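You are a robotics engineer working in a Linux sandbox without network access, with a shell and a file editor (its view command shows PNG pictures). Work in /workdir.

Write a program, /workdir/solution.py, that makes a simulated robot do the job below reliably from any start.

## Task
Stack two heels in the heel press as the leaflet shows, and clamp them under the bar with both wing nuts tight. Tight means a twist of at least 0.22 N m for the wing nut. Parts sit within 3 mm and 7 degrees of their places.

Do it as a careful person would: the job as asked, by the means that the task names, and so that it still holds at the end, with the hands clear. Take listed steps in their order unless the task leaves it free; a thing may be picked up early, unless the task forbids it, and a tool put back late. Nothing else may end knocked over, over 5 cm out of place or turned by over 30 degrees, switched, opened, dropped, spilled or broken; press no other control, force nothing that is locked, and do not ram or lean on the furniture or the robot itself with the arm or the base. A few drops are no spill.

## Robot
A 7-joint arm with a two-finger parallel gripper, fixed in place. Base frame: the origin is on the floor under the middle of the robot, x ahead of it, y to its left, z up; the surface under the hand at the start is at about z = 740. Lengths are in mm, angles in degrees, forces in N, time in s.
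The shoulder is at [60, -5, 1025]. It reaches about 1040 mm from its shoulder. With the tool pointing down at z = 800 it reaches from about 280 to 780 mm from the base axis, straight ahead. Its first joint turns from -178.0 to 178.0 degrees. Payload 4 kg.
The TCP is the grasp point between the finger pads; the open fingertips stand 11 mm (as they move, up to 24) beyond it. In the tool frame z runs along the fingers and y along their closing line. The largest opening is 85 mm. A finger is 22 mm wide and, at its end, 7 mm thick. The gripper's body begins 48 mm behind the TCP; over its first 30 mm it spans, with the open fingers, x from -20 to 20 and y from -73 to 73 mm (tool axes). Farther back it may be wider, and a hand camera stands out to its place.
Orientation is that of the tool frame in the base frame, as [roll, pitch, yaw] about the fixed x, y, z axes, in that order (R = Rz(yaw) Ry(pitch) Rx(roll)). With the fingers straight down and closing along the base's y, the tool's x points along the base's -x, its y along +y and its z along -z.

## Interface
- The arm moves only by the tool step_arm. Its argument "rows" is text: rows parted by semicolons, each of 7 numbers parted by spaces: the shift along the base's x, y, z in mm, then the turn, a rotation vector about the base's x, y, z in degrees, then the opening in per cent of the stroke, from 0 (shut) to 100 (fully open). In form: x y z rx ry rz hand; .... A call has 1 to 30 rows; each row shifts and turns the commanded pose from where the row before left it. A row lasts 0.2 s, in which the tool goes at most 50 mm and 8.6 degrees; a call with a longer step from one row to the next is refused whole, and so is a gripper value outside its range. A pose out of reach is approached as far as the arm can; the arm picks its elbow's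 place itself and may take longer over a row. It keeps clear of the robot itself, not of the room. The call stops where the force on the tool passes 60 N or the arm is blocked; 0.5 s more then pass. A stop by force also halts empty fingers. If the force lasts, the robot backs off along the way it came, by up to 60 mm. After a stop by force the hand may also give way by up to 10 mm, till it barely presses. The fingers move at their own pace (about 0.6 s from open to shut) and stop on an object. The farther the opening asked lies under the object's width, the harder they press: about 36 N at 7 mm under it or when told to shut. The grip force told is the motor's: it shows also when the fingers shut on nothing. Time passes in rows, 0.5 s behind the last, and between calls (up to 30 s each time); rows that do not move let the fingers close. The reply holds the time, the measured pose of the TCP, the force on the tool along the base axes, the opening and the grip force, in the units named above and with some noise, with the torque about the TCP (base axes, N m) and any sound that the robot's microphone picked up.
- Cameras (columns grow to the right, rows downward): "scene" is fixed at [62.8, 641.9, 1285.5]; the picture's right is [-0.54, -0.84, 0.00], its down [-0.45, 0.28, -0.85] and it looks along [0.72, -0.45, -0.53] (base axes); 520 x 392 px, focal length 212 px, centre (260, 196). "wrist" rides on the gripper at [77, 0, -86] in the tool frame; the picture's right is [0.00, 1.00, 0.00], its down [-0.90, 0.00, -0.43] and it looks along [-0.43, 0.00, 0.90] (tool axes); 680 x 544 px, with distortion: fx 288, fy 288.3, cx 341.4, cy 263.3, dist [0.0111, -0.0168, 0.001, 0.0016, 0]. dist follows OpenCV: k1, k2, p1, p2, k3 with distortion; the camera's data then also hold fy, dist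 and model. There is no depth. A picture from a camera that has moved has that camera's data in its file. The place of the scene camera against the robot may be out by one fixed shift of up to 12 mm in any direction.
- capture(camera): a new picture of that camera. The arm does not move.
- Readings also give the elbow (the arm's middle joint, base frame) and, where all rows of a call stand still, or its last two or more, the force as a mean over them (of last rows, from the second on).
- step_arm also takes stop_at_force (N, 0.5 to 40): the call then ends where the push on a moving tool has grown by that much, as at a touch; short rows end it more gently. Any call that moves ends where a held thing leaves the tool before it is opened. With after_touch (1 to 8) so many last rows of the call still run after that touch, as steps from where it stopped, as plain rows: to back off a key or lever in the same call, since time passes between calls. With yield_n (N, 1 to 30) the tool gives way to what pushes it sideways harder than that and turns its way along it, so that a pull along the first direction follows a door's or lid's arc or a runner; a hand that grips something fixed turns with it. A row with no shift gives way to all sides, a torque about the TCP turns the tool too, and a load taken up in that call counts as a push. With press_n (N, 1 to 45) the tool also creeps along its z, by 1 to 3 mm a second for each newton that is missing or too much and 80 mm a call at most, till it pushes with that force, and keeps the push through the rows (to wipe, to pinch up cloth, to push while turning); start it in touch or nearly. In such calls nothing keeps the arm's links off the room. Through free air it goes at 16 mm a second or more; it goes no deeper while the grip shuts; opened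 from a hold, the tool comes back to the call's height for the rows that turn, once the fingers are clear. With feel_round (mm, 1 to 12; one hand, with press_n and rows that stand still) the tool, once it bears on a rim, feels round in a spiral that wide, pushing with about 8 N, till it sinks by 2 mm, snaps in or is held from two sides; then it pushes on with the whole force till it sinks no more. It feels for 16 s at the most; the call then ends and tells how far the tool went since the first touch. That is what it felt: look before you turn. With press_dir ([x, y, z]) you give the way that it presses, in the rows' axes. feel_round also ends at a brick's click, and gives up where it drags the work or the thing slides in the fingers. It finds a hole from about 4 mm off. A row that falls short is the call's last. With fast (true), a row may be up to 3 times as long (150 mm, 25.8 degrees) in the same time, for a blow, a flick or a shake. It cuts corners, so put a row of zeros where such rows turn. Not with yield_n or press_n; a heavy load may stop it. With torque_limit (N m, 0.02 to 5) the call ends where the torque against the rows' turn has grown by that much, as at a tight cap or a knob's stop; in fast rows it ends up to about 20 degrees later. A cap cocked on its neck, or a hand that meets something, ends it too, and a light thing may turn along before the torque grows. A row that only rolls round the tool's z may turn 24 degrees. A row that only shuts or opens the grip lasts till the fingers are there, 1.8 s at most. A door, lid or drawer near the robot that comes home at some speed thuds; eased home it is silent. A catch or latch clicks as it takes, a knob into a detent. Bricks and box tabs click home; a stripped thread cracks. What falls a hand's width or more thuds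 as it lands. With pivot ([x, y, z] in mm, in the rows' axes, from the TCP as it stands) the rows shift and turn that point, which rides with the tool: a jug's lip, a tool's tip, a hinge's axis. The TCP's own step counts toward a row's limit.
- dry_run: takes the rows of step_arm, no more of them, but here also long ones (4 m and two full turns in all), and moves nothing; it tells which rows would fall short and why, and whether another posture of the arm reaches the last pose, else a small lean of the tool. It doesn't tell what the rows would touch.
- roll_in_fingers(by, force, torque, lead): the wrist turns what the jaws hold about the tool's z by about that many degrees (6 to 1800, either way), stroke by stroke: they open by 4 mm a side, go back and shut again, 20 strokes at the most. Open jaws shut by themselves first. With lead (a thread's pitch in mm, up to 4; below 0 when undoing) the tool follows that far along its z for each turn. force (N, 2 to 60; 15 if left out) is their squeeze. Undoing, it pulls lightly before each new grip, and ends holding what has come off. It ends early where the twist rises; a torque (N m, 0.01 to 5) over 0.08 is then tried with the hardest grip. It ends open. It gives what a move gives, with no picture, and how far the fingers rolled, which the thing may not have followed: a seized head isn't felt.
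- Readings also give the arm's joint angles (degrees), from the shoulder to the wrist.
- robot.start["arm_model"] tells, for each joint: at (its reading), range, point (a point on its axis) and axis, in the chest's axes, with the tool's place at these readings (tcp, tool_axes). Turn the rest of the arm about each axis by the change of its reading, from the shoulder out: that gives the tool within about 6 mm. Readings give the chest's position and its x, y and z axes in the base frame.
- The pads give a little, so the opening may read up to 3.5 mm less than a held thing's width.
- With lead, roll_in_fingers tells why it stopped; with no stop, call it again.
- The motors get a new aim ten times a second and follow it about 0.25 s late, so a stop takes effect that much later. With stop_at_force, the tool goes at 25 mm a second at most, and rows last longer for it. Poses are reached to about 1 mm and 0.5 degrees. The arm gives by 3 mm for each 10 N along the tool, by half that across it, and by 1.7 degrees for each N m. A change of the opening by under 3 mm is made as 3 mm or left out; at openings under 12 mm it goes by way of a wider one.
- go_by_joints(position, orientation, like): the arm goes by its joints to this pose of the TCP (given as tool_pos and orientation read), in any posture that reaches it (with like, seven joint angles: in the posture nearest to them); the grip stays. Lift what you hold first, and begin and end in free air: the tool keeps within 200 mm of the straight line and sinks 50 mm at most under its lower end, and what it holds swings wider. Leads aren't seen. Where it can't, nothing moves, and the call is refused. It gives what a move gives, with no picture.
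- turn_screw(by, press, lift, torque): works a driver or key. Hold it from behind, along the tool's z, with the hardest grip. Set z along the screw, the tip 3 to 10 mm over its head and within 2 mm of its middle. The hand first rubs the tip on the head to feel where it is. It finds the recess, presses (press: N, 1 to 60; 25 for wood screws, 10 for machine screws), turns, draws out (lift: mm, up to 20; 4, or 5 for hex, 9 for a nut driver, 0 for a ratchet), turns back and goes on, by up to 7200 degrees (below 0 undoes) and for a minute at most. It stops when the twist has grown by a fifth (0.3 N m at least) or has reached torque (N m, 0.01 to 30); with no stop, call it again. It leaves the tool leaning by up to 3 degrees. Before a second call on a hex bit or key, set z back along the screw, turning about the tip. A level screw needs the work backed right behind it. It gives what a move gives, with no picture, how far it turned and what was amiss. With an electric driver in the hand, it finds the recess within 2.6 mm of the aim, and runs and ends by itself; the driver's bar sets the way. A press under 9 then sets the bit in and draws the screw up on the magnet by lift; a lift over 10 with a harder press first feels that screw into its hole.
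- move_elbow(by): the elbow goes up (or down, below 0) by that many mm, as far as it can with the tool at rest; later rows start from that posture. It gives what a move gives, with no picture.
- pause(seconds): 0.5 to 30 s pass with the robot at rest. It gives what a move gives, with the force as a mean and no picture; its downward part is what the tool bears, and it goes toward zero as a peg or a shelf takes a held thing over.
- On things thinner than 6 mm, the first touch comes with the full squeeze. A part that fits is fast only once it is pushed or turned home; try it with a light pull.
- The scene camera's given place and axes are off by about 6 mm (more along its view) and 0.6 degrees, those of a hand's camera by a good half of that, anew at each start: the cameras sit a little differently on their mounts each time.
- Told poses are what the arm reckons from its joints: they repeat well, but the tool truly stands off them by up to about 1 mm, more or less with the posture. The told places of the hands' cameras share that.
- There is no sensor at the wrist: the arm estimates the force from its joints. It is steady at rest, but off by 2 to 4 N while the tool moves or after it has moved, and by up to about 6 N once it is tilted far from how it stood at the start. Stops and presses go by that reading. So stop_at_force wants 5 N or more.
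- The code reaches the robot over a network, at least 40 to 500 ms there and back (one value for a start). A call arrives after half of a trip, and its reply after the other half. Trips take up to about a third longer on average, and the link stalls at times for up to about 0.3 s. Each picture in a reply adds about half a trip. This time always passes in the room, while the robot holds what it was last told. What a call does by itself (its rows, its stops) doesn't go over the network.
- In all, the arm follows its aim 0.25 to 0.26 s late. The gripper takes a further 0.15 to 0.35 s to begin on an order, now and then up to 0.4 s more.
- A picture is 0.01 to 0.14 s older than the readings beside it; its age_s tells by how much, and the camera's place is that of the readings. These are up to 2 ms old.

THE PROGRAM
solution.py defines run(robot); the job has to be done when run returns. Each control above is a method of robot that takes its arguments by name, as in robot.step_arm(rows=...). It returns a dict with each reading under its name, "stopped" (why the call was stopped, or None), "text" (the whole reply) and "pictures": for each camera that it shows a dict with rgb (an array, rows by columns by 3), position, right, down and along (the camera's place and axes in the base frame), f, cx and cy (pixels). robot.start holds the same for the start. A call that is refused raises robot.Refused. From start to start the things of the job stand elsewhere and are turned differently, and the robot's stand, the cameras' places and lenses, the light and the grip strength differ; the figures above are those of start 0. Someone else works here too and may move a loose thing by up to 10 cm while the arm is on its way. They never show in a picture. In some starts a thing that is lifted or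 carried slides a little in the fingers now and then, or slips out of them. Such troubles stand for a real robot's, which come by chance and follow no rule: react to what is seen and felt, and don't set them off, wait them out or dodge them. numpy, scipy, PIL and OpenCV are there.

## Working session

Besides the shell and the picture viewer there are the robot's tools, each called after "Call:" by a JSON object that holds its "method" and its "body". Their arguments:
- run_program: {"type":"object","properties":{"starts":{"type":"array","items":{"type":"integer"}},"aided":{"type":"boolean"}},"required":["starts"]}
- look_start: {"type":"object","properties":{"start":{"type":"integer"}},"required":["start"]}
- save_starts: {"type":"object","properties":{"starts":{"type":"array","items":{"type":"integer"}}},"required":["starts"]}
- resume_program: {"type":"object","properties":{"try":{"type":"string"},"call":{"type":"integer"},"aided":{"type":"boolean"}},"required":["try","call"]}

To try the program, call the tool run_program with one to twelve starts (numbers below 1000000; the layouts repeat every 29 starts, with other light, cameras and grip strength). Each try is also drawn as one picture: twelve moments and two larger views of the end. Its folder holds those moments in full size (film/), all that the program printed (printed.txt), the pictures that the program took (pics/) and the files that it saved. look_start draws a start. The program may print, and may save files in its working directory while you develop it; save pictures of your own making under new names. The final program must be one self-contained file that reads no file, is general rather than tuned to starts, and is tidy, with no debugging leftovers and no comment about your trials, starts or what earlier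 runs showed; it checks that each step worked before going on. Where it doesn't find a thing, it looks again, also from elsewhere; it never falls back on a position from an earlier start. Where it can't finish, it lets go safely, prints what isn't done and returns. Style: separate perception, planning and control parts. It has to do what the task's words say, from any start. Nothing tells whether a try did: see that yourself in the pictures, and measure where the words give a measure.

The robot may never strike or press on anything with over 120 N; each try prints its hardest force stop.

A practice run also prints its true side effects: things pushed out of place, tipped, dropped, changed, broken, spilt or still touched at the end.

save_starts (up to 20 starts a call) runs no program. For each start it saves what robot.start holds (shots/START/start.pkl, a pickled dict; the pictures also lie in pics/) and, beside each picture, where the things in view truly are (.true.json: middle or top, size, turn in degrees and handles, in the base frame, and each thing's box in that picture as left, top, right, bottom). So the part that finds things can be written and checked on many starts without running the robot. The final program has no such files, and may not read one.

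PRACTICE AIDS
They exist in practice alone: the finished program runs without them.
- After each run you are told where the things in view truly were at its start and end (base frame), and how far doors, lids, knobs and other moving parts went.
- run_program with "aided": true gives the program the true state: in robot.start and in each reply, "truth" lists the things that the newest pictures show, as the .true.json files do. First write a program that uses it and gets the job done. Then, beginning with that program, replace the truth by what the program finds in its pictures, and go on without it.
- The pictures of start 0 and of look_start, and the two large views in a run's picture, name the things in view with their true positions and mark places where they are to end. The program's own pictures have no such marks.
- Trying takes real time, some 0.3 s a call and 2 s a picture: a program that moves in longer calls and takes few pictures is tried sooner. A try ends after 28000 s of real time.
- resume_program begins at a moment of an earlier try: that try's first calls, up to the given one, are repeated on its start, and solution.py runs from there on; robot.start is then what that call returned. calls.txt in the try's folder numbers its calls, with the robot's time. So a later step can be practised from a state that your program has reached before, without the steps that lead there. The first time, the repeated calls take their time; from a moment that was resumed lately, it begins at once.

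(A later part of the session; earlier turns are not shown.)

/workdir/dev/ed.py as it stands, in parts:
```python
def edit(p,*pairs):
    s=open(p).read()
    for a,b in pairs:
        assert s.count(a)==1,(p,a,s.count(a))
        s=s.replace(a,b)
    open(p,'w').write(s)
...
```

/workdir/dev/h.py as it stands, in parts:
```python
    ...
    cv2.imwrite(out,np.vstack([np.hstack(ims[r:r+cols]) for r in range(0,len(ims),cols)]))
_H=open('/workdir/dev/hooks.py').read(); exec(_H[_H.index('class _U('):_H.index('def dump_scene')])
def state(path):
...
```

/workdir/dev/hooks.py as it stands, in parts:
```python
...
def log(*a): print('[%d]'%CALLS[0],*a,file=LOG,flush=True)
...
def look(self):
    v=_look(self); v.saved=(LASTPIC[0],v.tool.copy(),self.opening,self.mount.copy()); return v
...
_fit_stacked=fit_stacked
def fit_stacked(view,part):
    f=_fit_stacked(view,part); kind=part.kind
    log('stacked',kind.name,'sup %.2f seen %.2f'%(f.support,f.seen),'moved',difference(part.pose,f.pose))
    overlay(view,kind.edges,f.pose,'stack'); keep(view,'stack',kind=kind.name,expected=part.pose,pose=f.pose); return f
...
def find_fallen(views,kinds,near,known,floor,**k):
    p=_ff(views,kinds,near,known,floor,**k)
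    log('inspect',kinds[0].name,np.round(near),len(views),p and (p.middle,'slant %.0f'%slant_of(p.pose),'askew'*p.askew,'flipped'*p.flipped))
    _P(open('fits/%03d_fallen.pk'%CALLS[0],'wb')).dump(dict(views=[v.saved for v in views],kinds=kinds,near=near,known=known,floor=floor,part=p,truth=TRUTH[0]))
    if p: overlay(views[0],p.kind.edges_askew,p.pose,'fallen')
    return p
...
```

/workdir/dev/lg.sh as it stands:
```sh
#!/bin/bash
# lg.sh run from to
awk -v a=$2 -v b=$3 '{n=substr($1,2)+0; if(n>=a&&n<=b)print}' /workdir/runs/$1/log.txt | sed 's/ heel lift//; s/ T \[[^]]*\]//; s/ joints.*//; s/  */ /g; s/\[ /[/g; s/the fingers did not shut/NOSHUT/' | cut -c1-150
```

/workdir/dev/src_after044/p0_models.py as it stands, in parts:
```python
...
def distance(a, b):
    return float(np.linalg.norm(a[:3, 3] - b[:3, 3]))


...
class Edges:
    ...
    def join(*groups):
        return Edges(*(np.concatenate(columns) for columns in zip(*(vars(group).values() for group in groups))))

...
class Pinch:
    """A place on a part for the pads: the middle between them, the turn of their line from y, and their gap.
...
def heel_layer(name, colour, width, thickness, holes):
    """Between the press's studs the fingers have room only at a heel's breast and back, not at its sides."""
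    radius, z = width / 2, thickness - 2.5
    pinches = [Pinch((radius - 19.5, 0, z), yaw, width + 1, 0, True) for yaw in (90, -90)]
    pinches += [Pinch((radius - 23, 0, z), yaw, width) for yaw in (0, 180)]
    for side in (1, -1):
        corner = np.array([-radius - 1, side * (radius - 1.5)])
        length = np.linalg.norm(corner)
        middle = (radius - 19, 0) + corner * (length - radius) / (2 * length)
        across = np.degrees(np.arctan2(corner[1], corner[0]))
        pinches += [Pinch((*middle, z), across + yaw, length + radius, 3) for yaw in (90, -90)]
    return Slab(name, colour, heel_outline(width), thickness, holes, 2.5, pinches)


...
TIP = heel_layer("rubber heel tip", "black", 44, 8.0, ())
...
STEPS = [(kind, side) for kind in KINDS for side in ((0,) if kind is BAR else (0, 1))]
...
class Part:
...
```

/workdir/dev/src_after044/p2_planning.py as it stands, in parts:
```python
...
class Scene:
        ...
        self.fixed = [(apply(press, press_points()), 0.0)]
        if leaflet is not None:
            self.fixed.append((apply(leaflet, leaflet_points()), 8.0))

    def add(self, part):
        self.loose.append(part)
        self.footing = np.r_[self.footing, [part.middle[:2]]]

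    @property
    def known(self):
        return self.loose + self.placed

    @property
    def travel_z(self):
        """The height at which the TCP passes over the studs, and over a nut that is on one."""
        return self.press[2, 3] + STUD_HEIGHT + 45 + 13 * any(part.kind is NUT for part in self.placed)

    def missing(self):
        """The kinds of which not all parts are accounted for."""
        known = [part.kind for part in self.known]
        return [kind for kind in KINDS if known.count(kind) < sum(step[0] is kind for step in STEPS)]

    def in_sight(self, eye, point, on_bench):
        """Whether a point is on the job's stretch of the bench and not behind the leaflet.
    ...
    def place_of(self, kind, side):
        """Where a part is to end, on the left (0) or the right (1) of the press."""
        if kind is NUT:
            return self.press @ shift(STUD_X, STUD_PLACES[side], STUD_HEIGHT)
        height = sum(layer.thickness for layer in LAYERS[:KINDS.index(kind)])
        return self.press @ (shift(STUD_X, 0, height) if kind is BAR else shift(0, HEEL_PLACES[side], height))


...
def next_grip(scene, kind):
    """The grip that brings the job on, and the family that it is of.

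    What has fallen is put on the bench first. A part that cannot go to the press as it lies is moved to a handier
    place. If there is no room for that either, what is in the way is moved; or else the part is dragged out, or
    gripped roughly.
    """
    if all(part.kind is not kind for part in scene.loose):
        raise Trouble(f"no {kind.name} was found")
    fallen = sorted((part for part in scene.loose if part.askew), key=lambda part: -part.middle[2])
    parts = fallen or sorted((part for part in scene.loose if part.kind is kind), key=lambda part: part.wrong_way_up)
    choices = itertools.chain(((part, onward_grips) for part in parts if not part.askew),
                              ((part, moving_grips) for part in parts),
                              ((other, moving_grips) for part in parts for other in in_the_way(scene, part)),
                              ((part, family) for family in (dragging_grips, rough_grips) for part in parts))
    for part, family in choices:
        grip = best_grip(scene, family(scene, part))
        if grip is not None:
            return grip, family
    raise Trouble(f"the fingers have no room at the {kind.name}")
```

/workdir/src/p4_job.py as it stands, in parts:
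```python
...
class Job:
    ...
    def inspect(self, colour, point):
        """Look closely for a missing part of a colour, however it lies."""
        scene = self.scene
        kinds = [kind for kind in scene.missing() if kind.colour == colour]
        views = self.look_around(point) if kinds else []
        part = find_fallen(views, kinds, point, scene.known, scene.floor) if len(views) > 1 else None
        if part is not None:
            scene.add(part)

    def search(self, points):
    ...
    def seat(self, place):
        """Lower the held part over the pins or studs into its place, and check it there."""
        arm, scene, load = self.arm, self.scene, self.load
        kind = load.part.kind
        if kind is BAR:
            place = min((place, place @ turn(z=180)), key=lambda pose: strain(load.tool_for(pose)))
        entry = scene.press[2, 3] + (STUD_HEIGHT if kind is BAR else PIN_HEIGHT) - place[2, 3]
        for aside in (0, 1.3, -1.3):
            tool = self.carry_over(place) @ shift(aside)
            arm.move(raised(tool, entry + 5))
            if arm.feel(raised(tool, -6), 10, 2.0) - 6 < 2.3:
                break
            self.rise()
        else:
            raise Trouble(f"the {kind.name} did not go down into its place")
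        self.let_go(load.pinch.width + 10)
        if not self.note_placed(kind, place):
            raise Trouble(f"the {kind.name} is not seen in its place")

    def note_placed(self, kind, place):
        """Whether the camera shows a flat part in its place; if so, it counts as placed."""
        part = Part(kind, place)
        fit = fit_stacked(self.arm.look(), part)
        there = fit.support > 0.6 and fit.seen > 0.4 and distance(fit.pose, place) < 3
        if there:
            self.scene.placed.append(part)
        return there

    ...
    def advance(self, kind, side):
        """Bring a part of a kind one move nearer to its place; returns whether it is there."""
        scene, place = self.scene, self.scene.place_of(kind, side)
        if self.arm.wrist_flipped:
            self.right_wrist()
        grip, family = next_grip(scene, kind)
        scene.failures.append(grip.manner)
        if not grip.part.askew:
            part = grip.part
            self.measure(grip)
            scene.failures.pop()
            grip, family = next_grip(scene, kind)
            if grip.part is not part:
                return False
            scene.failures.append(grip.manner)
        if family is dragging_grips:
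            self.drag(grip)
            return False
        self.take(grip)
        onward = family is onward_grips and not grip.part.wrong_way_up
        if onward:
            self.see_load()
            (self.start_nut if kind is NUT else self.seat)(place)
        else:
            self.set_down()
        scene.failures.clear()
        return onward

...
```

```bash
cd /workdir; cat runs/04[2-6]_*/log.txt | grep "stacked" | python3 -c "
import sys,re,numpy as np
D=sorted(np.linalg.norm([float(x) for x in l.split('[')[-1].strip(']\n').split()[:3]]) for l in sys.stdin); print(len(D),np.round(D[-6:],1))"
cat > /tmp/e.py <<'E'
exec(open('/workdir/dev/ed.py').read())
edit('/workdir/src/p2_planning.py',
('''    def missing(self):
''','''    @property
    def due(self):
        """The part that goes into the press next, as it is to lie there."""
        kind, side = STEPS[len(self.placed)]
        return Part(kind, self.place_of(kind, side))

    def missing(self):
'''))
edit('/workdir/src/p4_job.py',
('''        """Look closely for a missing part of a colour, however it lies."""
''','''        """Look closely for a missing part of a colour, however it lies; it may even have fallen into its place."""
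'''),
('''        part = find_fallen(views, kinds, point, scene.known, scene.floor) if len(views) > 1 else None
        if part is not None:
            scene.add(part)
''','''        if len(views) > 1 and not (scene.due.kind in kinds and colour != "brass" and self.note_placed(views)):
            part = find_fallen(views, kinds, point, scene.known, scene.floor)
            if part is not None:
                scene.add(part)
'''),
('''        if not self.note_placed(kind, place):
''','''        if not self.note_placed([arm.look()]):
'''),
('''    def note_placed(self, kind, place):
        """Whether the camera shows a flat part in its place; if so, it counts as placed."""
        part = Part(kind, place)
        fit = fit_stacked(self.arm.look(), part)
        there = fit.support > 0.6 and fit.seen > 0.4 and distance(fit.pose, place) < 3
''','''    def note_placed(self, views):
        """Whether some views show the flat part that is due in its place; if so, it counts as placed."""
        part = self.scene.due
        fit = fit_stacked(views, part)
        there = fit.support > 0.48 and fit.seen > 0.4 and distance(fit.pose, part.pose) < 2.5
'''),
('''        scene, place = self.scene, self.scene.place_of(kind, side)
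        if self.arm.wrist_flipped:
''','''        scene, place = self.scene, self.scene.place_of(kind, side)
        if len(scene.placed) > STEPS.index((kind, side)):
            return True
        if self.arm.wrist_flipped:
'''))
edit('/workdir/dev/hooks.py',
('''def fit_stacked(view,part):
    f=_fit_stacked(view,part); kind=part.kind
    log('stacked',''','''def fit_stacked(views,part):
    f=_fit_stacked(views,part); kind=part.kind; view=views[0]
    log('stacked' if len(views)==1 else 'inspect-inplace','''))
E
python3 /tmp/e.py; dev/sum.sh 046 700 | grep -A1 "start164\|start181\|start178"; grep -n "no room" runs/046_start164/log.txt
```

```text
406 [1.4 1.5 1.5 1.5 1.5 1.5]
== 046_start164
[122] DEV DROP medium ;[137] inspect medium 4 slant 90, askew, );[137] take medium slant 90 tilt 0 roll -13 askew;[194] T the small has slid in the fingers;[211] DEV DROP small ;[244] DEV DROP tip ;[254] take tip slant 0 tilt 58 roll 0 flipped;[290] T NOSHUT tip;[298] DRAG tip tilt 30 way [-18.48 -7.65 0. ];[310] DRAG tip tilt 30 way [-18.48 -7.65 0. ];[322] DRAG tip tilt 45 way [-18.48 -7.65 0. ];[334] DRAG tip tilt 45 way [-18.48 -7.65 0. ];[343] T the fingers have no room at the tip;[347] T the fingers have no room at the tip;[377] DEV DROP tip ;[392] inspect tip 4 slant 37, askew, );[392] take tip slant 37 tilt 0 roll 3 askew;[447] inspect wing nut 4 slant 86, , );[469] inspect wing nut 
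--
== 046_start178
[32] DEV DROP largest ;[47] inspect largest 4 slant 1, askew, );[47] take largest slant 1 tilt 0 roll 0 askew;[54] T row 7 SLIP;[66] inspect largest 4 slant 1, askew, );[66] take largest slant 1 tilt 0 roll -1 askew;[72] T row 9 SLIP;[105] T row 4 SLIP;[200] DEV DROP medium ;[210] take medium slant 0 tilt 58 roll 0 flipped;[296] DEV DROP tip ;[313] DEV DROP tip ;[328] inspect tip 4 slant 30, askew, flipped);[328] take tip slant 30 tilt 0 roll -0 askew flipped;[349] inspect tip 4 slant 89, askew, );[349] take tip slant 89 tilt 0 roll -0 askew;[387] T row 7 SLIP;[394] DRAG press bar tilt 0 way [-73.91 30.61 0. ];[424] T the press bar has slid in the fingers;[459] inspect wing nut 5 slant 91, ,
--
== 046_start181
[90] T the fingers met something beside the medium;[196] DEV DROP tip ;[206] take tip slant 0 tilt 0 roll 0 flipped;[212] DEV DROP tip ;[229] DEV DROP tip ;[244] inspect tip 4 None;[254] inspect tip 4 None;[262] inspect tip 4 None;[272] inspect tip 4 None;[282] inspect tip 4 None;[290] inspect tip 4 None;[300] inspect tip 4 None;[308] inspect tip 4 None;[320] inspect tip 4 None;[328] inspect tip 4 None;[338] inspect tip 3 None;[346] inspect tip 4 None;[357] inspect tip 4 None;[365] inspect tip 4 None;[375] inspect tip 4 None;[383] inspect tip 4 None;[393] inspect tip 4 None;[401] inspect tip 4 slant 3, askew, );[401] take tip slant 3 tilt 0 roll 3 askew;[439] DEV DROP press bar ;[473] inspec
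183:[343] TROUBLE in advance the fingers have no room at the rubber heel tip
188:[347] TROUBLE in advance the fingers have no room at the rubber heel tip
```

```bash
cd /workdir; dev/lg.sh 046_start164 280 380 | cut -c1-170 | head -70
```

```text
[280] stop_a=10 pos [578.9, 144.3, 815.6] F [-2.1, -0.8, 0.1] w 43.2 stopped in row 8: touch
[283] stacked rubber heel tip sup 1.00 seen 1.00 moved [-0.63 -0.18 -0.81 -0.03 0.01 -0.05]
[283] === advance rubber heel tip 1 clock 650.0 real 789
[286] rest measure rubber heel tip moved [1.72 -1.58 -0.23 0. 0. -0.08]
[286] take rubber heel tip [793.99 -168.24 744. ] slant 0 tilt 35 roll 0 pinch 228 52.8 open 66.8
[289] stop_a=8 pos [793.6, -175.0, 764.5] F [-1.1, -0.4, 1.3] w 67.7 
[290] TROUBLE in take NOSHUT on the rubber heel tip as they should
[290] TROUBLE in advance NOSHUT on the rubber heel tip as they should
[290] RECOVER 45.2 43.80990100600779 False
[293] search [[794. -177. 768.]] missing []
[295] parts wing[585, -308] press[462, 36] wing[489, 391] rubber[800, -168]
[295] === advance rubber heel tip 1 clock 679.1 real 814
[298] rest measure rubber heel tip moved [-0.32 -0.19 -0.01 0.01 -0. -0.18]
[298] DRAG rubber heel tip [800.1 -168.42 744. ] tilt 30 way [-18.48 -7.65 0. ]
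[302] stop_a=6 pos [798.4, -170.2, 773.9] F [-2.6, 0.1, 1.1] w 0.0 stopped in row 20: touch
[304] stop_a=15 pos [782.4, -176.6, 773.8] F [1.7, -0.1, 5.2] w 0.0 
[305] search [[782. -176. 744.]] missing ['rubber heel tip']
[307] parts wing[585, -308] press[462, 36] wing[489, 391] rubber[800, -169]
[307] === advance rubber heel tip 1 clock 710.2 real 847
[310] rest measure rubber heel tip moved [-0.28 0.18 -0.06 0.01 -0. 0.02]
[310] DRAG rubber heel tip [799.69 -168.41 744.26] tilt 30 way [-18.48 -7.65 0. ]
[314] stop_a=6 pos [797.2, -170.5, 773.9] F [-3.3, -2.0, 1.8] w 0.0 stopped in row 22: touch
[316] stop_a=15 pos [782.5, -176.3, 773.8] F [-0.2, -0.5, 4.9] w 0.0 
[317] search [[781. -176. 744.]] missing ['rubber heel tip']
[319] parts wing[585, -308] press[462, 36] wing[489, 391] rubber[799, -168]
[319] === advance rubber heel tip 1 clock 741.4 real 879
[322] rest measure rubber heel tip moved [-0.06 -0.28 -0.17 0. 0.02 -0.26]
[322] DRAG rubber heel tip [799.33 -168.58 744.16] tilt 45 way [-18.48 -7.65 0. ]
[326] stop_a=6 pos [790.8, -173.8, 772.4] F [-1.1, -0.7, 2.9] w 0.0 stopped in row 21: touch
[328] stop_a=15 pos [775.7, -179.8, 772.6] F [1.3, 0.5, 5.8] w 0.0 
[329] search [[781. -176. 744.]] missing ['rubber heel tip']
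[331] parts wing[585, -308] press[462, 36] wing[489, 391] rubber[799, -169]
[331] === advance rubber heel tip 1 clock 772.7 real 910
[334] rest measure rubber heel tip moved [-0.43 -0.06 -0.24 -0.01 0.01 -0.15]
[334] DRAG rubber heel tip [798.42 -168.78 744.08] tilt 45 way [-18.48 -7.65 0. ]
[338] stop_a=6 pos [790.5, -174.0, 772.6] F [0.3, 0.4, 1.8] w 0.0 stopped in row 21: touch
[340] stop_a=15 pos [775.0, -180.4, 772.5] F [-0.4, 2.3, 9.2] w 0.0 
[341] search [[780. -176. 744.]] missing ['rubber heel tip']
[343] parts wing[585, -308] press[462, 36] wing[489, 391] rubber[798, -169]
[343] === advance rubber heel tip 1 clock 803.8 real 938
[343] TROUBLE in advance the fingers have no room at the rubber heel tip
[343] RECOVER 0.0 0 False
[345] search [[712. -160. 1080.]] missing []
[347] parts wing[582, -307] press[462, 36] wing[489, 391] rubber[798, -168]
[347] === advance rubber heel tip 1 clock 812.1 real 948
[347] TROUBLE in advance the fingers have no room at the rubber heel tip
[347] RECOVER 7.9 8.0 False
[349] search [[644. -143. 1080.]] missing []
[351] parts wing[583, -306] press[462, 36] wing[489, 391] rubber[798, -168]
[351] === advance rubber heel tip 1 clock 821.3 real 958
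[354] rest measure rubber heel tip moved [0.19 -1.5 -0.07 0.01 -0. -0.38]
[354] take rubber heel tip [798.26 -169.53 744.14] slant 0 tilt 45 roll 0 pinch -156 49.9 open 63.9
[358] stop_a=8 pos [795.0, -176.3, 762.0] F [-1.9, -0.4, -0.5] w 63.7 
[360] set down slant 0 tool slant 45
[363] stop_a=6 pos [550.9, -138.4, 764.5] F [-0.6, -1.9, -0.2] w 43.2 stopped in row 30: touch
[365] search [[558. -141. 744.]] missing ['rubber heel tip']
[367] parts wing[583, -306] press[462, 36] wing[489, 391] rubber[559, -147]
[367] === advance rubber heel tip 1 clock 871.9 real 1006
[370] rest measure rubber heel tip moved [0.52 0.2 -0.34 0. -0.01 -0.27]
[370] take rubber heel tip [559.42 -146.65 743.99] slant 0 tilt 0 roll 0 pinch -90 45 open 59.0
[373] stop_a=8 pos [559.6, -146.5, 763.0] F [-4.2, -0.1, 1.5] w 58.7 
[376] held rubber heel tip sup 0.72 seen 0.89 moved [2.06 -0.45 0.03 -0.12 0.33 0.1 ] w 43.2
[377] DEV DROP rubber heel tip [-9. -152. 108.]
[380] TROUBLE in advance dev drop
[380] RECOVER 36.3 36 True
```

```bash
cd /workdir; python3 - <<'E'
import glob,re,numpy as np
for f in sorted(glob.glob('runs/0[34]*/log.txt')):
    L=open(f).read().split('\n')
    for i,l in enumerate(L):
        m=re.match(r'\[(\d+)\] DRAG (\w+).*?\[(.*?)\] (askew)? ?tilt (-?\d+) way \[(.*?)\]',l)
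        if m and m[2]!='wing':
            p=np.array(m[3].split(),float); w=np.array(m[6].split(),float)
            nxt=next((x for x in L[i:] if '] parts' in x),''); c=[np.array(q.split(','),float) for q in re.findall(m[2]+r'\[(.*?)\]',nxt)]
            q=min(c,key=lambda q:np.linalg.norm(q-p[:2]-w[:2]/2),default=p[:2])
            print(f[5:-8],m[1],m[2],m[4] or '','tilt',m[5],'way %.0f moved %.0f'%(np.linalg.norm(w),np.linalg.norm(q-p[:2])))
        m=re.match(r'\[(\d+)\] take (\w+).*slant 0 tilt (-?\d+).*pinch (-?\d+) ([\d.]+)',l)
        if m and m[2] not in('wing','press') and int(m[4])%90: print('   diag',f[5:-8],m[1],m[2],m[3],m[4],m[5],'NOSHUT' if 'did not shut' in ''.join(L[i:i+4]) else '')
E
```

```text
032_start32 220 press  tilt 15 way 20 moved 1
032_start32 232 press  tilt 0 way 20 moved 16
   diag 036_start39 72 large 35 -48 64.9 NOSHUT
042_start35 318 press  tilt 0 way 80 moved 77
   diag 042_start39 68 large 35 -48 64.9 
   diag 042_start99 209 medium 0 -48 60.0 
   diag 045_start155 122 large 35 -48 64.9 
   diag 045_start164 275 rubber 35 228 52.8 
   diag 046_start164 286 rubber 35 228 52.8 NOSHUT
046_start164 298 rubber  tilt 30 way 20 moved 1
046_start164 310 rubber  tilt 30 way 20 moved 1
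046_start164 322 rubber  tilt 45 way 20 moved 1
046_start164 334 rubber  tilt 45 way 20 moved 0
   diag 046_start164 354 rubber 45 -156 49.9 
046_start175 324 press askew tilt 0 way 80 moved 75
046_start178 394 press  tilt 0 way 80 moved 64
```

```bash
cd /workdir; grep -A4 "^\[72\] take" runs/036_start39/log.txt | cut -c1-120; cat > /tmp/e.py <<'E'
exec(open('/workdir/dev/ed.py').read())
edit('/workdir/src/p0_models.py',
("Pinch((*middle, z), across + yaw, length + radius, 3) for","Pinch((*middle, z), across + yaw, length + radius, 3, rough=True) for"))
edit('/workdir/src/p2_planning.py',
('''    gripped roughly.
''','''    gripped roughly. Rubber clings to the bench, so it is dragged only as the last resort.
'''),
('''    choices = itertools.chain(''','''    resorts = (rough_grips, dragging_grips) if kind is TIP else (dragging_grips, rough_grips)
    choices = itertools.chain('''),
("for family in (dragging_grips, rough_grips) for part in parts))","for family in resorts for part in parts))"))
E
python3 /tmp/e.py; dev/build.sh dev/hooks.py dev/exp_slip.py; awk 'length>120' src/*.py; rm -rf dev/src_after046; cp -r src dev/src_after046
```

```text
[72] take large heel lift [614.4  534.87 744.54] slant 0 tilt 35 roll 0   pinch -48 64.9 open 78.9
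[75]    stop_a=8 pos [611.5, 529.8, 761.6] F [-1.6, -1.3, 0.2] T [0.01, -0.06, 0.27] w 79.2 
[76] TROUBLE in take the fingers did not shut on the large heel lift as they should
[76] TROUBLE in advance the fingers did not shut on the large heel lift as they should
[76] RECOVER 56.1 55.87149323699819 False
```

Call:
{"method": "run_program", "body": {"starts": [174,164,176,177,179,184,187,189]}}

```text
start 174: the program ran to its end; ended at 1302 s after 562 calls; force stops 0; side effects: none; picture: runs/047_start174/film.png
truly, at the start (base frame, mm): largest heel lift middle [755.0, 289.0, 744.0], turned -75.0 degrees; large heel lift middle [475.0, -363.0, 744.0], turned 86.0 degrees; medium heel lift middle [691.0, 430.0, 744.0], turned 84.0 degrees; small heel lift middle [613.0, -195.0, 744.0], turned 178.0 degrees; rubber heel tip middle [509.0, 300.0, 744.0], turned 147.0 degrees; largest heel lift middle [680.0, -324.0, 744.0], turned -94.0 degrees; large heel lift middle [729.0, 49.0, 744.0], turned -38.0 degrees; medium heel lift middle [429.0, 87.0, 744.0], turned 110.0 degrees; small heel lift middle [730.0, 194.0, 744.0], turned -107.0 degrees; rubber heel tip middle [438.0, -269.0, 744.0], turned -138.0 degrees; press bar middle [519.0, -21.0, 746.0], turned -91.0 degrees; wing nut middle [564.0, 197.0, 748.0], turned -27.0 degrees; wing nut middle [512.0, -236.0, 748.0], turned 14.0 degrees
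truly, at the end (base frame, mm): largest heel lift middle [637.0, -46.0, 760.0], turned -90.0 degrees; large heel lift middle [635.0, -46.0, 769.0], turned -90.0 degrees; medium heel lift middle [633.0, -46.0, 778.0], turned -91.0 degrees; small heel lift middle [630.0, 46.0, 787.0], turned -90.0 degrees; rubber heel tip middle [629.0, 46.0, 795.0], turned -90.0 degrees; largest heel lift middle [637.0, 46.0, 760.0], turned -90.0 degrees; large heel lift middle [635.0, 46.0, 769.0], turned -90.0 degrees; medium heel lift middle [633.0, 46.0, 778.0], turned -90.0 degrees; small heel lift middle [631.0, -47.0, 787.0], turned -90.0 degrees; rubber heel tip middle [630.0, -46.0, 795.0], turned -90.0 degrees; press bar middle [631.0, 0.0, 805.0], turned -90.0 degrees; wing nut middle [630.0, -108.0, 822.0], turned -53.0 degrees; wing nut middle [630.0, 108.0, 822.0], turned -152.0 degrees; heel leaflet middle [917.0, -10.0, 873.0], turned -90.0 degrees
Trouble: dev drop.
Both heels are clamped, and both wing nuts are tight.

start 164: the program ran to its end; ended at 1747 s after 698 calls; force stops 0; side effects: none; picture: runs/047_start164/film.png
truly, at the start (base frame, mm): largest heel lift middle [556.0, 500.0, 744.0], turned -13.0 degrees; large heel lift middle [469.0, -151.0, 744.0], turned -61.0 degrees; medium heel lift middle [657.0, 215.0, 744.0], turned -177.0 degrees; small heel lift middle [378.0, -198.0, 744.0], turned 17.0 degrees; rubber heel tip middle [416.0, 216.0, 744.0], turned -117.0 degrees; largest heel lift middle [642.0, -210.0, 744.0], turned -104.0 degrees; large heel lift middle [385.0, 304.0, 744.0], turned -167.0 degrees; medium heel lift middle [612.0, -112.0, 744.0], turned -80.0 degrees; small heel lift middle [503.0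, 307.0, 744.0], turned 111.0 degrees; rubber heel tip middle [795.0, -167.0, 744.0], turned 96.0 degrees; press bar middle [459.0, 38.0, 746.0], turned -77.0 degrees; wing nut middle [489.0, 392.0, 748.0], turned 78.0 degrees; wing nut middle [582.0, -304.0, 748.0], turned -94.0 degrees
truly, at the end (base frame, mm): largest heel lift middle [587.0, 145.0, 760.0], turned -90.0 degrees; large heel lift middle [584.0, 145.0, 769.0], turned -90.0 degrees; medium heel lift middle [582.0, 146.0, 778.0], turned -89.0 degrees; small heel lift middle [580.0, 53.0, 787.0], turned -90.0 degrees; rubber heel tip middle [579.0, 147.0, 795.0], turned -90.0 degrees; largest heel lift middle [587.0, 54.0, 760.0], turned -90.0 degrees; large heel lift middle [585.0, 53.0, 769.0], turned -90.0 degrees; medium heel lift middle [583.0, 54.0, 778.0], turned -90.0 degrees; small heel lift middle [580.0, 146.0, 787.0], turned -89.0 degrees; rubber heel tip middle [579.0, 53.0, 795.0], turned -90.0 degrees; press bar middle [579.0, 99.0, 805.0], turned 90.0 degrees; wing nut middle [580.0, 208.0, 822.0], turned 154.0 degrees; wing nut middle [580.0, -8.0, 822.0], turned 5.0 degrees; heel leaflet middle [805.0, 108.0, 873.0], turned -88.0 degrees
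Trouble: dev drop.
Trouble: dev drop.
Trouble: the large heel lift was not made out in the fingers.
Trouble: the large heel lift has slid in the fingers.
Trouble: the arm did not get through (stopped in row 6: the held thing left the tool; the commanded pose is now the measured one).
Trouble: dev drop.
Trouble: the medium heel lift has slid in the fingers.
Trouble: dev drop.
Trouble: the fingers did not shut on the rubber heel tip as they should.
Trouble: the arm did not get through (stopped in row 27: the held thing left the tool; the commanded pose is now the measured one).
Both heels are clamped, and both wing nuts are tight.

start 176: the program ran to its end; ended at 613 s after 295 calls; force stops 0; side effects: none; picture: runs/047_start176/film.png
truly, at the start (base frame, mm): largest heel lift middle [316.0, 514.0, 744.0], turned -70.0 degrees; large heel lift middle [547.0, 168.0, 744.0], turned 21.0 degrees; medium heel lift middle [283.0, 621.0, 744.0], turned 11.0 degrees; small heel lift middle [480.0, 96.0, 744.0], turned -176.0 degrees; rubber heel tip middle [194.0, 486.0, 744.0], turned -90.0 degrees; largest heel lift middle [725.0, 166.0, 744.0], turned -22.0 degrees; large heel lift middle [211.0, 718.0, 744.0], turned 162.0 degrees; medium heel lift middle [334.0, 262.0, 744.0], turned 169.0 degrees; small heel lift middle [67.0, 545.0, 744.0], turned 10.0 degrees; rubber heel tip middle [686.0, 53.0, 744.0], turned 142.0 degrees; press bar middle [355.0, 337.0, 746.0], turned -45.0 degrees; wing nut middle [567.0, 347.0, 748.0], turned 143.0 degrees; wing nut middle [501.0, 464.0, 748.0], turned -150.0 degrees
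truly, at the end (base frame, mm): largest heel lift middle [418.0, 412.0, 760.0], turned -45.0 degrees; large heel lift middle [416.0, 411.0, 769.0], turned -43.0 degrees; medium heel lift middle [480.0, 345.0, 778.0], turned -45.0 degrees; small heel lift middle [413.0, 408.0, 787.0], turned -45.0 degrees; rubber heel tip middle [284.0, 422.0, 756.0], turned -76.0 degrees; largest heel lift middle [483.0, 347.0, 760.0], turned -45.0 degrees; large heel lift middle [481.0, 346.0, 769.0], turned -45.0 degrees; medium heel lift middle [415.0, 409.0, 778.0], turned -44.0 degrees; small heel lift middle [478.0, 343.0, 787.0], turned -45.0 degrees; rubber heel tip middle [529.0, 211.0, 744.0], turned 29.0 degrees; press bar middle [355.0, 337.0, 746.0], turned -44.0 degrees; wing nut middle [567.0, 347.0, 748.0], turned 143.0 degrees; wing nut middle [501.0, 464.0, 748.0], turned -150.0 degrees; heel leaflet middle [665.0, 494.0, 873.0], turned -44.0 degrees
Trouble: the arm did not get through (stopped in row 8: the held thing left the tool; the commanded pose is now the measured one).
Trouble: the arm did not get through (stopped in row 7: the held thing left the tool; the commanded pose is now the measured one).
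Trouble: the large heel lift has slid in the fingers.
Trouble: the arm did not get through (stopped in row 9: the held thing left the tool; the commanded pose is now the measured one).
Trouble: dev drop.
Trouble: dev drop.
Trouble: dev drop.
Trouble: dev drop.
Not done: fit the rubber heel tip on the left; fit the rubber heel tip on the right; fit the press bar; fit the wing nut on the left; fit the wing nut on the right; tighten the wing nuts.

start 177: the program ran to its end; ended at 1369 s after 610 calls; force stops 0; side effects: none; picture: runs/047_start177/film.png
truly, at the start (base frame, mm): largest heel lift middle [498.0, 337.0, 744.0], turned 72.0 degrees; large heel lift middle [435.0, -140.0, 744.0], turned -24.0 degrees; medium heel lift middle [621.0, 249.0, 744.0], turned 141.0 degrees; small heel lift middle [514.0, -373.0, 744.0], turned 42.0 degrees; rubber heel tip middle [488.0, 231.0, 744.0], turned 141.0 degrees; largest heel lift middle [603.0, -337.0, 744.0], turned -119.0 degrees; large heel lift middle [532.0, 155.0, 744.0], turned 2.0 degrees; medium heel lift middle [436.0, -398.0, 744.0], turned 81.0 degrees; small heel lift middle [427.0, -62.0, 744.0], turned -102.0 degrees; rubber heel tip middle [582.0, -451.0, 744.0], turned 157.0 degrees; press bar middle [670.0, -102.0, 746.0], turned 90.0 degrees; wing nut middle [608.0, 168.0, 748.0], turned -139.0 degrees; wing nut middle [460.0, 7.0, 748.0], turned -14.0 degrees; heel leaflet middle [836.0, -115.0, 873.0], turned -85.0 degrees
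truly, at the end (base frame, mm): largest heel lift middle [587.0, -97.0, 760.0], turned -91.0 degrees; large heel lift middle [585.0, -4.0, 769.0], turned -93.0 degrees; medium heel lift middle [582.0, -97.0, 778.0], turned -92.0 degrees; small heel lift middle [580.0, -5.0, 787.0], turned -90.0 degrees; rubber heel tip middle [578.0, 5.0, 800.0], turned -92.0 degrees; largest heel lift middle [586.0, -3.0, 760.0], turned -89.0 degrees; large heel lift middle [585.0, -96.0, 769.0], turned -91.0 degrees; medium heel lift middle [582.0, -5.0, 778.0], turned -93.0 degrees; small heel lift middle [580.0, -96.0, 787.0], turned -91.0 degrees; rubber heel tip middle [579.0, -96.0, 796.0], turned -91.0 degrees; press bar middle [581.0, -50.0, 810.0], turned -90.0 degrees; wing nut middle [580.0, -158.0, 826.0], turned 168.0 degrees; wing nut middle [580.0, 58.0, 828.0], turned -55.0 degrees; heel leaflet middle [836.0, -115.0, 873.0], turned -85.0 degrees
Trouble: the fingers did not shut on the medium heel lift as they should.
Trouble: dev drop.
Trouble: dev drop.
Trouble: dev drop.
Trouble: dev drop.
Trouble: a wing nut has stuck above the bar.
Trouble: a wing nut has stuck above the bar.
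Trouble: a wing nut has stuck above the bar.
Trouble: a wing nut has stuck above the bar.
Not done: tighten the wing nuts.

start 179: the program ran to its end; ended at 1399 s after 581 calls; force stops 0; side effects: none; picture: runs/047_start179/film.png
truly, at the start (base frame, mm): largest heel lift middle [509.0, 99.0, 744.0], turned -74.0 degrees; large heel lift middle [718.0, -68.0, 744.0], turned -176.0 degrees; medium heel lift middle [655.0, 342.0, 744.0], turned 151.0 degrees; small heel lift middle [520.0, -126.0, 744.0], turned -95.0 degrees; rubber heel tip middle [467.0, 216.0, 744.0], turned -176.0 degrees; largest heel lift middle [684.0, -281.0, 744.0], turned -112.0 degrees; large heel lift middle [687.0, 185.0, 744.0], turned -175.0 degrees; medium heel lift middle [735.0, -371.0, 744.0], turned -105.0 degrees; small heel lift middle [796.0, 216.0, 744.0], turned 83.0 degrees; rubber heel tip middle [555.0, -255.0, 744.0], turned 101.0 degrees; press bar middle [430.0, 1.0, 746.0], turned -94.0 degrees; wing nut middle [748.0, 26.0, 748.0], turned 83.0 degrees; wing nut middle [526.0, -55.0, 748.0], turned -42.0 degrees
truly, at the end (base frame, mm): largest heel lift middle [637.0, -46.0, 760.0], turned -90.0 degrees; large heel lift middle [635.0, -47.0, 769.0], turned -90.0 degrees; medium heel lift middle [633.0, 46.0, 778.0], turned -90.0 degrees; small heel lift middle [630.0, 45.0, 787.0], turned -90.0 degrees; rubber heel tip middle [629.0, -47.0, 795.0], turned -90.0 degrees; largest heel lift middle [637.0, 45.0, 760.0], turned -90.0 degrees; large heel lift middle [635.0, 46.0, 769.0], turned -90.0 degrees; medium heel lift middle [632.0, -46.0, 778.0], turned -90.0 degrees; small heel lift middle [630.0, -46.0, 787.0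], turned -90.0 degrees; rubber heel tip middle [629.0, 46.0, 795.0], turned -90.0 degrees; press bar middle [629.0, 0.0, 805.0], turned -90.0 degrees; wing nut middle [630.0, -108.0, 822.0], turned -152.0 degrees; wing nut middle [630.0, 108.0, 822.0], turned 158.0 degrees; heel leaflet middle [891.0, -59.0, 873.0], turned -85.0 degrees
Trouble: dev drop.
Trouble: dev drop.
Trouble: dev drop.
Trouble: dev drop.
Both heels are clamped, and both wing nuts are tight.

start 184: the program ran to its end; ended at 1753 s after 694 calls; force stops 0; side effects: none; picture: runs/047_start184/film.png
truly, at the start (base frame, mm): largest heel lift middle [558.0, 392.0, 744.0], turned 24.0 degrees; large heel lift middle [718.0, -45.0, 744.0], turned -130.0 degrees; medium heel lift middle [480.0, 440.0, 744.0], turned 80.0 degrees; small heel lift middle [651.0, 304.0, 744.0], turned -50.0 degrees; rubber heel tip middle [347.0, 237.0, 744.0], turned 145.0 degrees; largest heel lift middle [800.0, -2.0, 744.0], turned -19.0 degrees; large heel lift middle [614.0, 536.0, 744.0], turned -40.0 degrees; medium heel lift middle [612.0, -37.0, 744.0], turned 38.0 degrees; small heel lift middle [327.0, 504.0, 744.0], turned 92.0 degrees; rubber heel tip middle [743.0, -138.0, 744.0], turned -114.0 degrees; press bar middle [492.0, 130.0, 746.0], turned -28.0 degrees; wing nut middle [395.0, 343.0, 748.0], turned -177.0 degrees; wing nut middle [742.0, 121.0, 748.0], turned 66.0 degrees
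truly, at the end (base frame, mm): largest heel lift middle [624.0, 205.0, 760.0], turned -45.0 degrees; large heel lift middle [557.0, 270.0, 769.0], turned -45.0 degrees; medium heel lift middle [556.0, 268.0, 778.0], turned -45.0 degrees; small heel lift middle [555.0, 266.0, 787.0], turned -45.0 degrees; rubber heel tip middle [554.0, 265.0, 795.0], turned -46.0 degrees; largest heel lift middle [560.0, 271.0, 760.0], turned -45.0 degrees; large heel lift middle [623.0, 204.0, 769.0], turned -45.0 degrees; medium heel lift middle [621.0, 202.0, 778.0], turned -45.0 degrees; small heel lift middle [620.0, 201.0, 787.0], turned -45.0 degrees; rubber heel tip middle [619.0, 200.0, 795.0], turned -45.0 degrees; press bar middle [586.0, 233.0, 805.0], turned -45.0 degrees; wing nut middle [510.0, 310.0, 822.0], turned 174.0 degrees; wing nut middle [663.0, 157.0, 822.0], turned 156.0 degrees; heel leaflet middle [844.0, 379.0, 873.0], turned -33.0 degrees
Trouble: dev drop.
Trouble: the arm did not get through (stopped in row 9: the held thing left the tool; the commanded pose is now the measured one).
Trouble: dev drop.
Trouble: dev drop.
Trouble: the arm did not get through (stopped in row 9: the held thing left the tool; the commanded pose is now the measured one).
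Both heels are clamped, and both wing nuts are tight.

start 187: the program ran to its end; ended at 1560 s after 672 calls; force stops 0; side effects: none; picture: runs/047_start187/film.png
truly, at the start (base frame, mm): largest heel lift middle [674.0, 155.0, 744.0], turned -84.0 degrees; large heel lift middle [587.0, -407.0, 744.0], turned -83.0 degrees; medium heel lift middle [858.0, 276.0, 744.0], turned -25.0 degrees; small heel lift middle [643.0, -305.0, 744.0], turned -141.0 degrees; rubber heel tip middle [573.0, 90.0, 744.0], turned 158.0 degrees; largest heel lift middle [732.0, -348.0, 744.0], turned -57.0 degrees; large heel lift middle [525.0, 278.0, 744.0], turned 148.0 degrees; medium heel lift middle [767.0, -191.0, 744.0], turned 177.0 degrees; small heel lift middle [567.0, 185.0, 744.0], turned 40.0 degrees; rubber heel tip middle [490.0, -227.0, 744.0], turned 10.0 degrees; press bar middle [564.0, -212.0, 746.0], turned 95.0 degrees; wing nut middle [608.0, 319.0, 748.0], turned -20.0 degrees; wing nut middle [483.0, -315.0, 748.0], turned -179.0 degrees
truly, at the end (base frame, mm): largest heel lift middle [687.0, -4.0, 760.0], turned -90.0 degrees; large heel lift middle [685.0, -4.0, 769.0], turned -90.0 degrees; medium heel lift middle [682.0, -97.0, 778.0], turned -91.0 degrees; small heel lift middle [680.0, -97.0, 787.0], turned -91.0 degrees; rubber heel tip middle [679.0, -97.0, 795.0], turned -90.0 degrees; largest heel lift middle [687.0, -97.0, 760.0], turned -90.0 degrees; large heel lift middle [685.0, -97.0, 769.0], turned -91.0 degrees; medium heel lift middle [683.0, -4.0, 778.0], turned -90.0 degrees; small heel lift middle [680.0, -4.0, 787.0], turned -90.0 degrees; rubber heel tip middle [679.0, -4.0, 795.0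], turned -90.0 degrees; press bar middle [679.0, -51.0, 805.0], turned 90.0 degrees; wing nut middle [680.0, -158.0, 822.0], turned 13.0 degrees; wing nut middle [680.0, 58.0, 822.0], turned 96.0 degrees; heel leaflet middle [956.0, -153.0, 873.0], turned -86.0 degrees
Trouble: the arm did not get through (stopped in row 9: the held thing left the tool; the commanded pose is now the measured one).
Trouble: the arm did not get through (stopped in row 7: the held thing left the tool; the commanded pose is now the measured one).
Trouble: dev drop.
Trouble: the fingers did not shut on the small heel lift as they should.
Trouble: the small heel lift has slid in the fingers.
Trouble: dev drop.
Trouble: dev drop.
Trouble: dev drop.
Trouble: the arm did not get through (stopped in row 30: the held thing left the tool; the commanded pose is now the measured one).
Trouble: the arm did not get through (stopped in row 9: the held thing left the tool; the commanded pose is now the measured one).
Trouble: the arm did not get through (stopped in row 6: the held thing left the tool; the commanded pose is now the measured one).
Both heels are clamped, and both wing nuts are tight.

start 189: the program ran to its end; ended at 1483 s after 592 calls; force stops 0; side effects: none; picture: runs/047_start189/film.png
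truly, at the start (base frame, mm): largest heel lift middle [495.0, 321.0, 744.0], turned 166.0 degrees; large heel lift middle [512.0, -324.0, 744.0], turned 101.0 degrees; medium heel lift middle [780.0, 282.0, 744.0], turned 136.0 degrees; small heel lift middle [677.0, -318.0, 744.0], turned -6.0 degrees; rubber heel tip middle [540.0, 158.0, 744.0], turned -140.0 degrees; largest heel lift middle [680.0, -237.0, 744.0], turned -70.0 degrees; large heel lift middle [687.0, 136.0, 744.0], turned 166.0 degrees; medium heel lift middle [501.0, -208.0, 744.0], turned -145.0 degrees; small heel lift middle [679.0, 266.0, 744.0], turned -134.0 degrees; rubber heel tip middle [436.0, -107.0, 744.0], turned -90.0 degrees; press bar middle [493.0, -23.0, 746.0], turned -92.0 degrees; wing nut middle [726.0, 16.0, 748.0], turned -137.0 degrees; wing nut middle [740.0, -116.0, 748.0], turned 30.0 degrees
truly, at the end (base frame, mm): largest heel lift middle [637.0, -96.0, 760.0], turned -90.0 degrees; large heel lift middle [635.0, -5.0, 769.0], turned -90.0 degrees; medium heel lift middle [633.0, -96.0, 778.0], turned -90.0 degrees; small heel lift middle [630.0, -96.0, 787.0], turned -90.0 degrees; rubber heel tip middle [629.0, -96.0, 795.0], turned -90.0 degrees; largest heel lift middle [637.0, -5.0, 760.0], turned -90.0 degrees; large heel lift middle [635.0, -97.0, 769.0], turned -90.0 degrees; medium heel lift middle [633.0, -4.0, 778.0], turned -90.0 degrees; small heel lift middle [630.0, -3.0, 787.0], turned -90.0 degrees; rubber heel tip middle [629.0, -3.0, 795.0], turned -88.0 degrees; press bar middle [629.0, -51.0, 805.0], turned -90.0 degrees; wing nut middle [630.0, 58.0, 822.0], turned -44.0 degrees; wing nut middle [630.0, -158.0, 822.0], turned -150.0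 degrees; heel leaflet middle [904.0, -105.0, 873.0], turned -82.0 degrees
Trouble: dev drop.
Trouble: the fingers did not shut on the largest heel lift as they should.
Trouble: dev drop.
Trouble: dev drop.
Trouble: dev drop.
Both heels are clamped, and both wing nuts are tight.
```

```bash
cd /workdir; grep "DEV\|inspect\|stacked\|TROUBLE in adv\|take rubber\|stop_a=10" runs/047_start177/log.txt | grep -A30 -m1 "take rubber" | cut -c1-170 | head -34; echo; grep "DEV\|inspect\|stacked\|TROUBLE in adv\|take rubber\|=== adv" runs/047_start176/log.txt | grep -A60 -m1 "advance rubber" | cut -c1-130 | sed 's/rubber heel //; s/real.*//' | tr -s ' ' | tr '\n' ';'; grep -h "inspect-inplace" runs/047_*/log.txt | cut -c1-120
```

```text
[163] take rubber heel tip [488.07 230.24 744.01] slant 0 tilt 0 roll 0   pinch 90 45 open 59.0
[173]    stop_a=10 pos [579.7, -4.0, 815.3] F [-1.3, -0.9, 9.9] T [0.29, 0.24, 0.1] w 43.2 
[176] stacked rubber heel tip sup 0.96 seen 1.00 moved [ 0.24 -0.19 -0.44  0.01  0.02  0.28]
[179] take rubber heel tip [ 582.69 -451.5   744.  ] slant 0 tilt 0 roll 0   pinch 90 45 open 59.0
[189]    stop_a=10 pos [579.2, -95.9, 815.3] F [0.4, 0.2, 1.7] T [0.02, 0.11, 0.0] w 43.2 stopped in row 8: touch
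[192] stacked rubber heel tip sup 1.00 seen 1.00 moved [ 0.57 -0.28 -0.74  0.03  0.02 -0.22]
[202] DEV DROP press bar [ 63. -47. 108.]
[205] TROUBLE in advance dev drop
[219] DEV DROP press bar [ 45. -15. 109.]
[222] TROUBLE in advance dev drop
[234] inspect-inplace press bar sup 0.18 seen 0.98 moved [-0.24 -2.02  1.11  1.47 -1.97 -0.28]
[234] inspect press bar [610. -65. 865.] 4 (array([612.79, -56.99, 761.67]), 'slant 2', 'askew', '')
[256] DEV DROP press bar [ -69. -227.  108.]
[259] TROUBLE in advance dev drop
[271] inspect-inplace press bar sup 0.22 seen 0.67 moved [-1.39 -0.01  0.27 -0.16  2.87  0.78]
[271] inspect press bar [ 536. -197.  865.] 4 (array([ 496.6 , -270.97,  746.09]), 'slant 0', '', '')
[281] DEV DROP press bar [ -69. -228.  108.]
[284] TROUBLE in advance dev drop
[296] inspect-inplace press bar sup 0.22 seen 0.65 moved [ 0.36 -0.22  0.44 -1.27 -0.96 -1.37]
[296] inspect press bar [ 526. -224.  865.] 4 (array([ 496.7 , -271.42,  746.15]), 'slant 0', '', '')
[309]    stop_a=10 pos [580.6, -61.9, 828.8] F [0.8, 0.1, -0.2] T [-0.14, -0.02, 0.01] w 28.0 stopped in row 16: touch
[312] stacked press bar sup 0.89 seen 0.77 moved [0.46 1.47 0.21 0.08 0.   0.03]
[323] inspect wing nut [460.   7. 749.] 5 (array([459.69,   6.74, 748.93]), 'slant 90', '', '')
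[343] inspect wing nut [517. 209. 753.] 5 (array([517.61, 209.62, 751.47]), 'slant 0', '', '')
[371] inspect wing nut [608. 167. 749.] 5 (array([608.52, 167.14, 748.95]), 'slant 90', '', '')
[392] inspect wing nut [557. 169. 753.] 5 (array([557.49, 168.79, 751.47]), 'slant 0', '', '')

[223] === advance tip 0 clock 468.9 ;[226] take tip [193.24 486.56 743.32] slant 0 tilt 0 roll 0 pinch 90 45 open 59.0;[233] DEV DROP tip [-12. 76. 108.];[236] TROUBLE in advance dev drop;[248] inspect-inplace tip sup 0.14 seen 1.00 moved [-0.18 -3.09 -1.32 0.48 0.26 -0.13];[248] inspect tip [383. 351. 760.] 4 (array([358.83, 379.91, 759.61]), 'slant 2', 'askew', 'flipped');[248] === advance tip 0 clock 513.4 ;[248] take tip [358.83 379.91 759.61] slant 2 tilt -30 roll 1 askew flipped pinch -90 45 open 59.0;[255] DEV DROP tip [-76. 153. 109.];[258] TROUBLE in advance dev drop;[262] === advance tip 0 clock 548.1 ;[265] take tip [685.28 54.42 743.32] slant 0 tilt 0 roll 0 pinch -90 45 open 59.0;[272] DEV DROP tip [ -26. -175. 108.];[275] TROUBLE in advance dev drop;[279] === advance tip 0 clock 581.6 ;[282] take tip [220.9 432.07 743.65] slant 0 tilt 10 roll 0 pinch 90 45 open 54.0;[289] DEV DROP tip [-76. 147. 108.];[292] TROUBLE in advance dev drop;[92] inspect-inplace largest heel lift sup 0.39 seen 1.00 moved [-0.93  0.64 -3.6  -1.62  0.75 -2.28]
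[242] inspect-inplace medium heel lift sup 0.22 seen 0.50 moved [ 1.56 -0.45 -0.67 -0.55  0.26  2.44]
[248] inspect-inplace rubber heel tip sup 0.14 seen 1.00 moved [-0.18 -3.09 -1.32  0.48  0.26 -0.13]
[234] inspect-inplace press bar sup 0.18 seen 0.98 moved [-0.24 -2.02  1.11  1.47 -1.97 -0.28]
[271] inspect-inplace press bar sup 0.22 seen 0.67 moved [-1.39 -0.01  0.27 -0.16  2.87  0.78]
[296] inspect-inplace press bar sup 0.22 seen 0.65 moved [ 0.36 -0.22  0.44 -1.27 -0.96 -1.37]
[231] inspect-inplace press bar sup 0.23 seen 1.00 moved [-0.71  1.14  0.9   0.4   0.24  0.06]
[256] inspect-inplace press bar sup 0.24 seen 1.00 moved [ 0.84  1.89 -2.13  0.31 -1.5   0.04]
[172] inspect-inplace small heel lift sup 0.27 seen 0.88 moved [ 3.   -0.91 -0.23 -0.49 -0.37 -3.06]
[206] inspect-inplace small heel lift sup 0.53 seen 0.23 moved [ 0.68 -2.47 -4.78  0.01 -0.17 -1.32]
[289] inspect-inplace rubber heel tip sup 0.82 seen 0.93 moved [ 0.31 -0.62 -0.43 -0.19  1.53  0.01]
[235] inspect-inplace small heel lift sup 0.52 seen 0.85 moved [ 0.96  1.28 -8.67 -0.65 -2.77  0.06]
[63] inspect-inplace largest heel lift sup 0.25 seen 0.92 moved [-0.17  0.08  1.93 -1.8  -0.88  0.09]
[299] inspect-inplace rubber heel tip sup 0.25 seen 0.90 moved [-1.84 -3.43 -3.82 -0.4  -0.53 -1.29]
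[353] inspect-inplace press bar sup 0.83 seen 0.98 moved [-0.13 -1.08 -1.01  0.28  0.1  -0.14]
```

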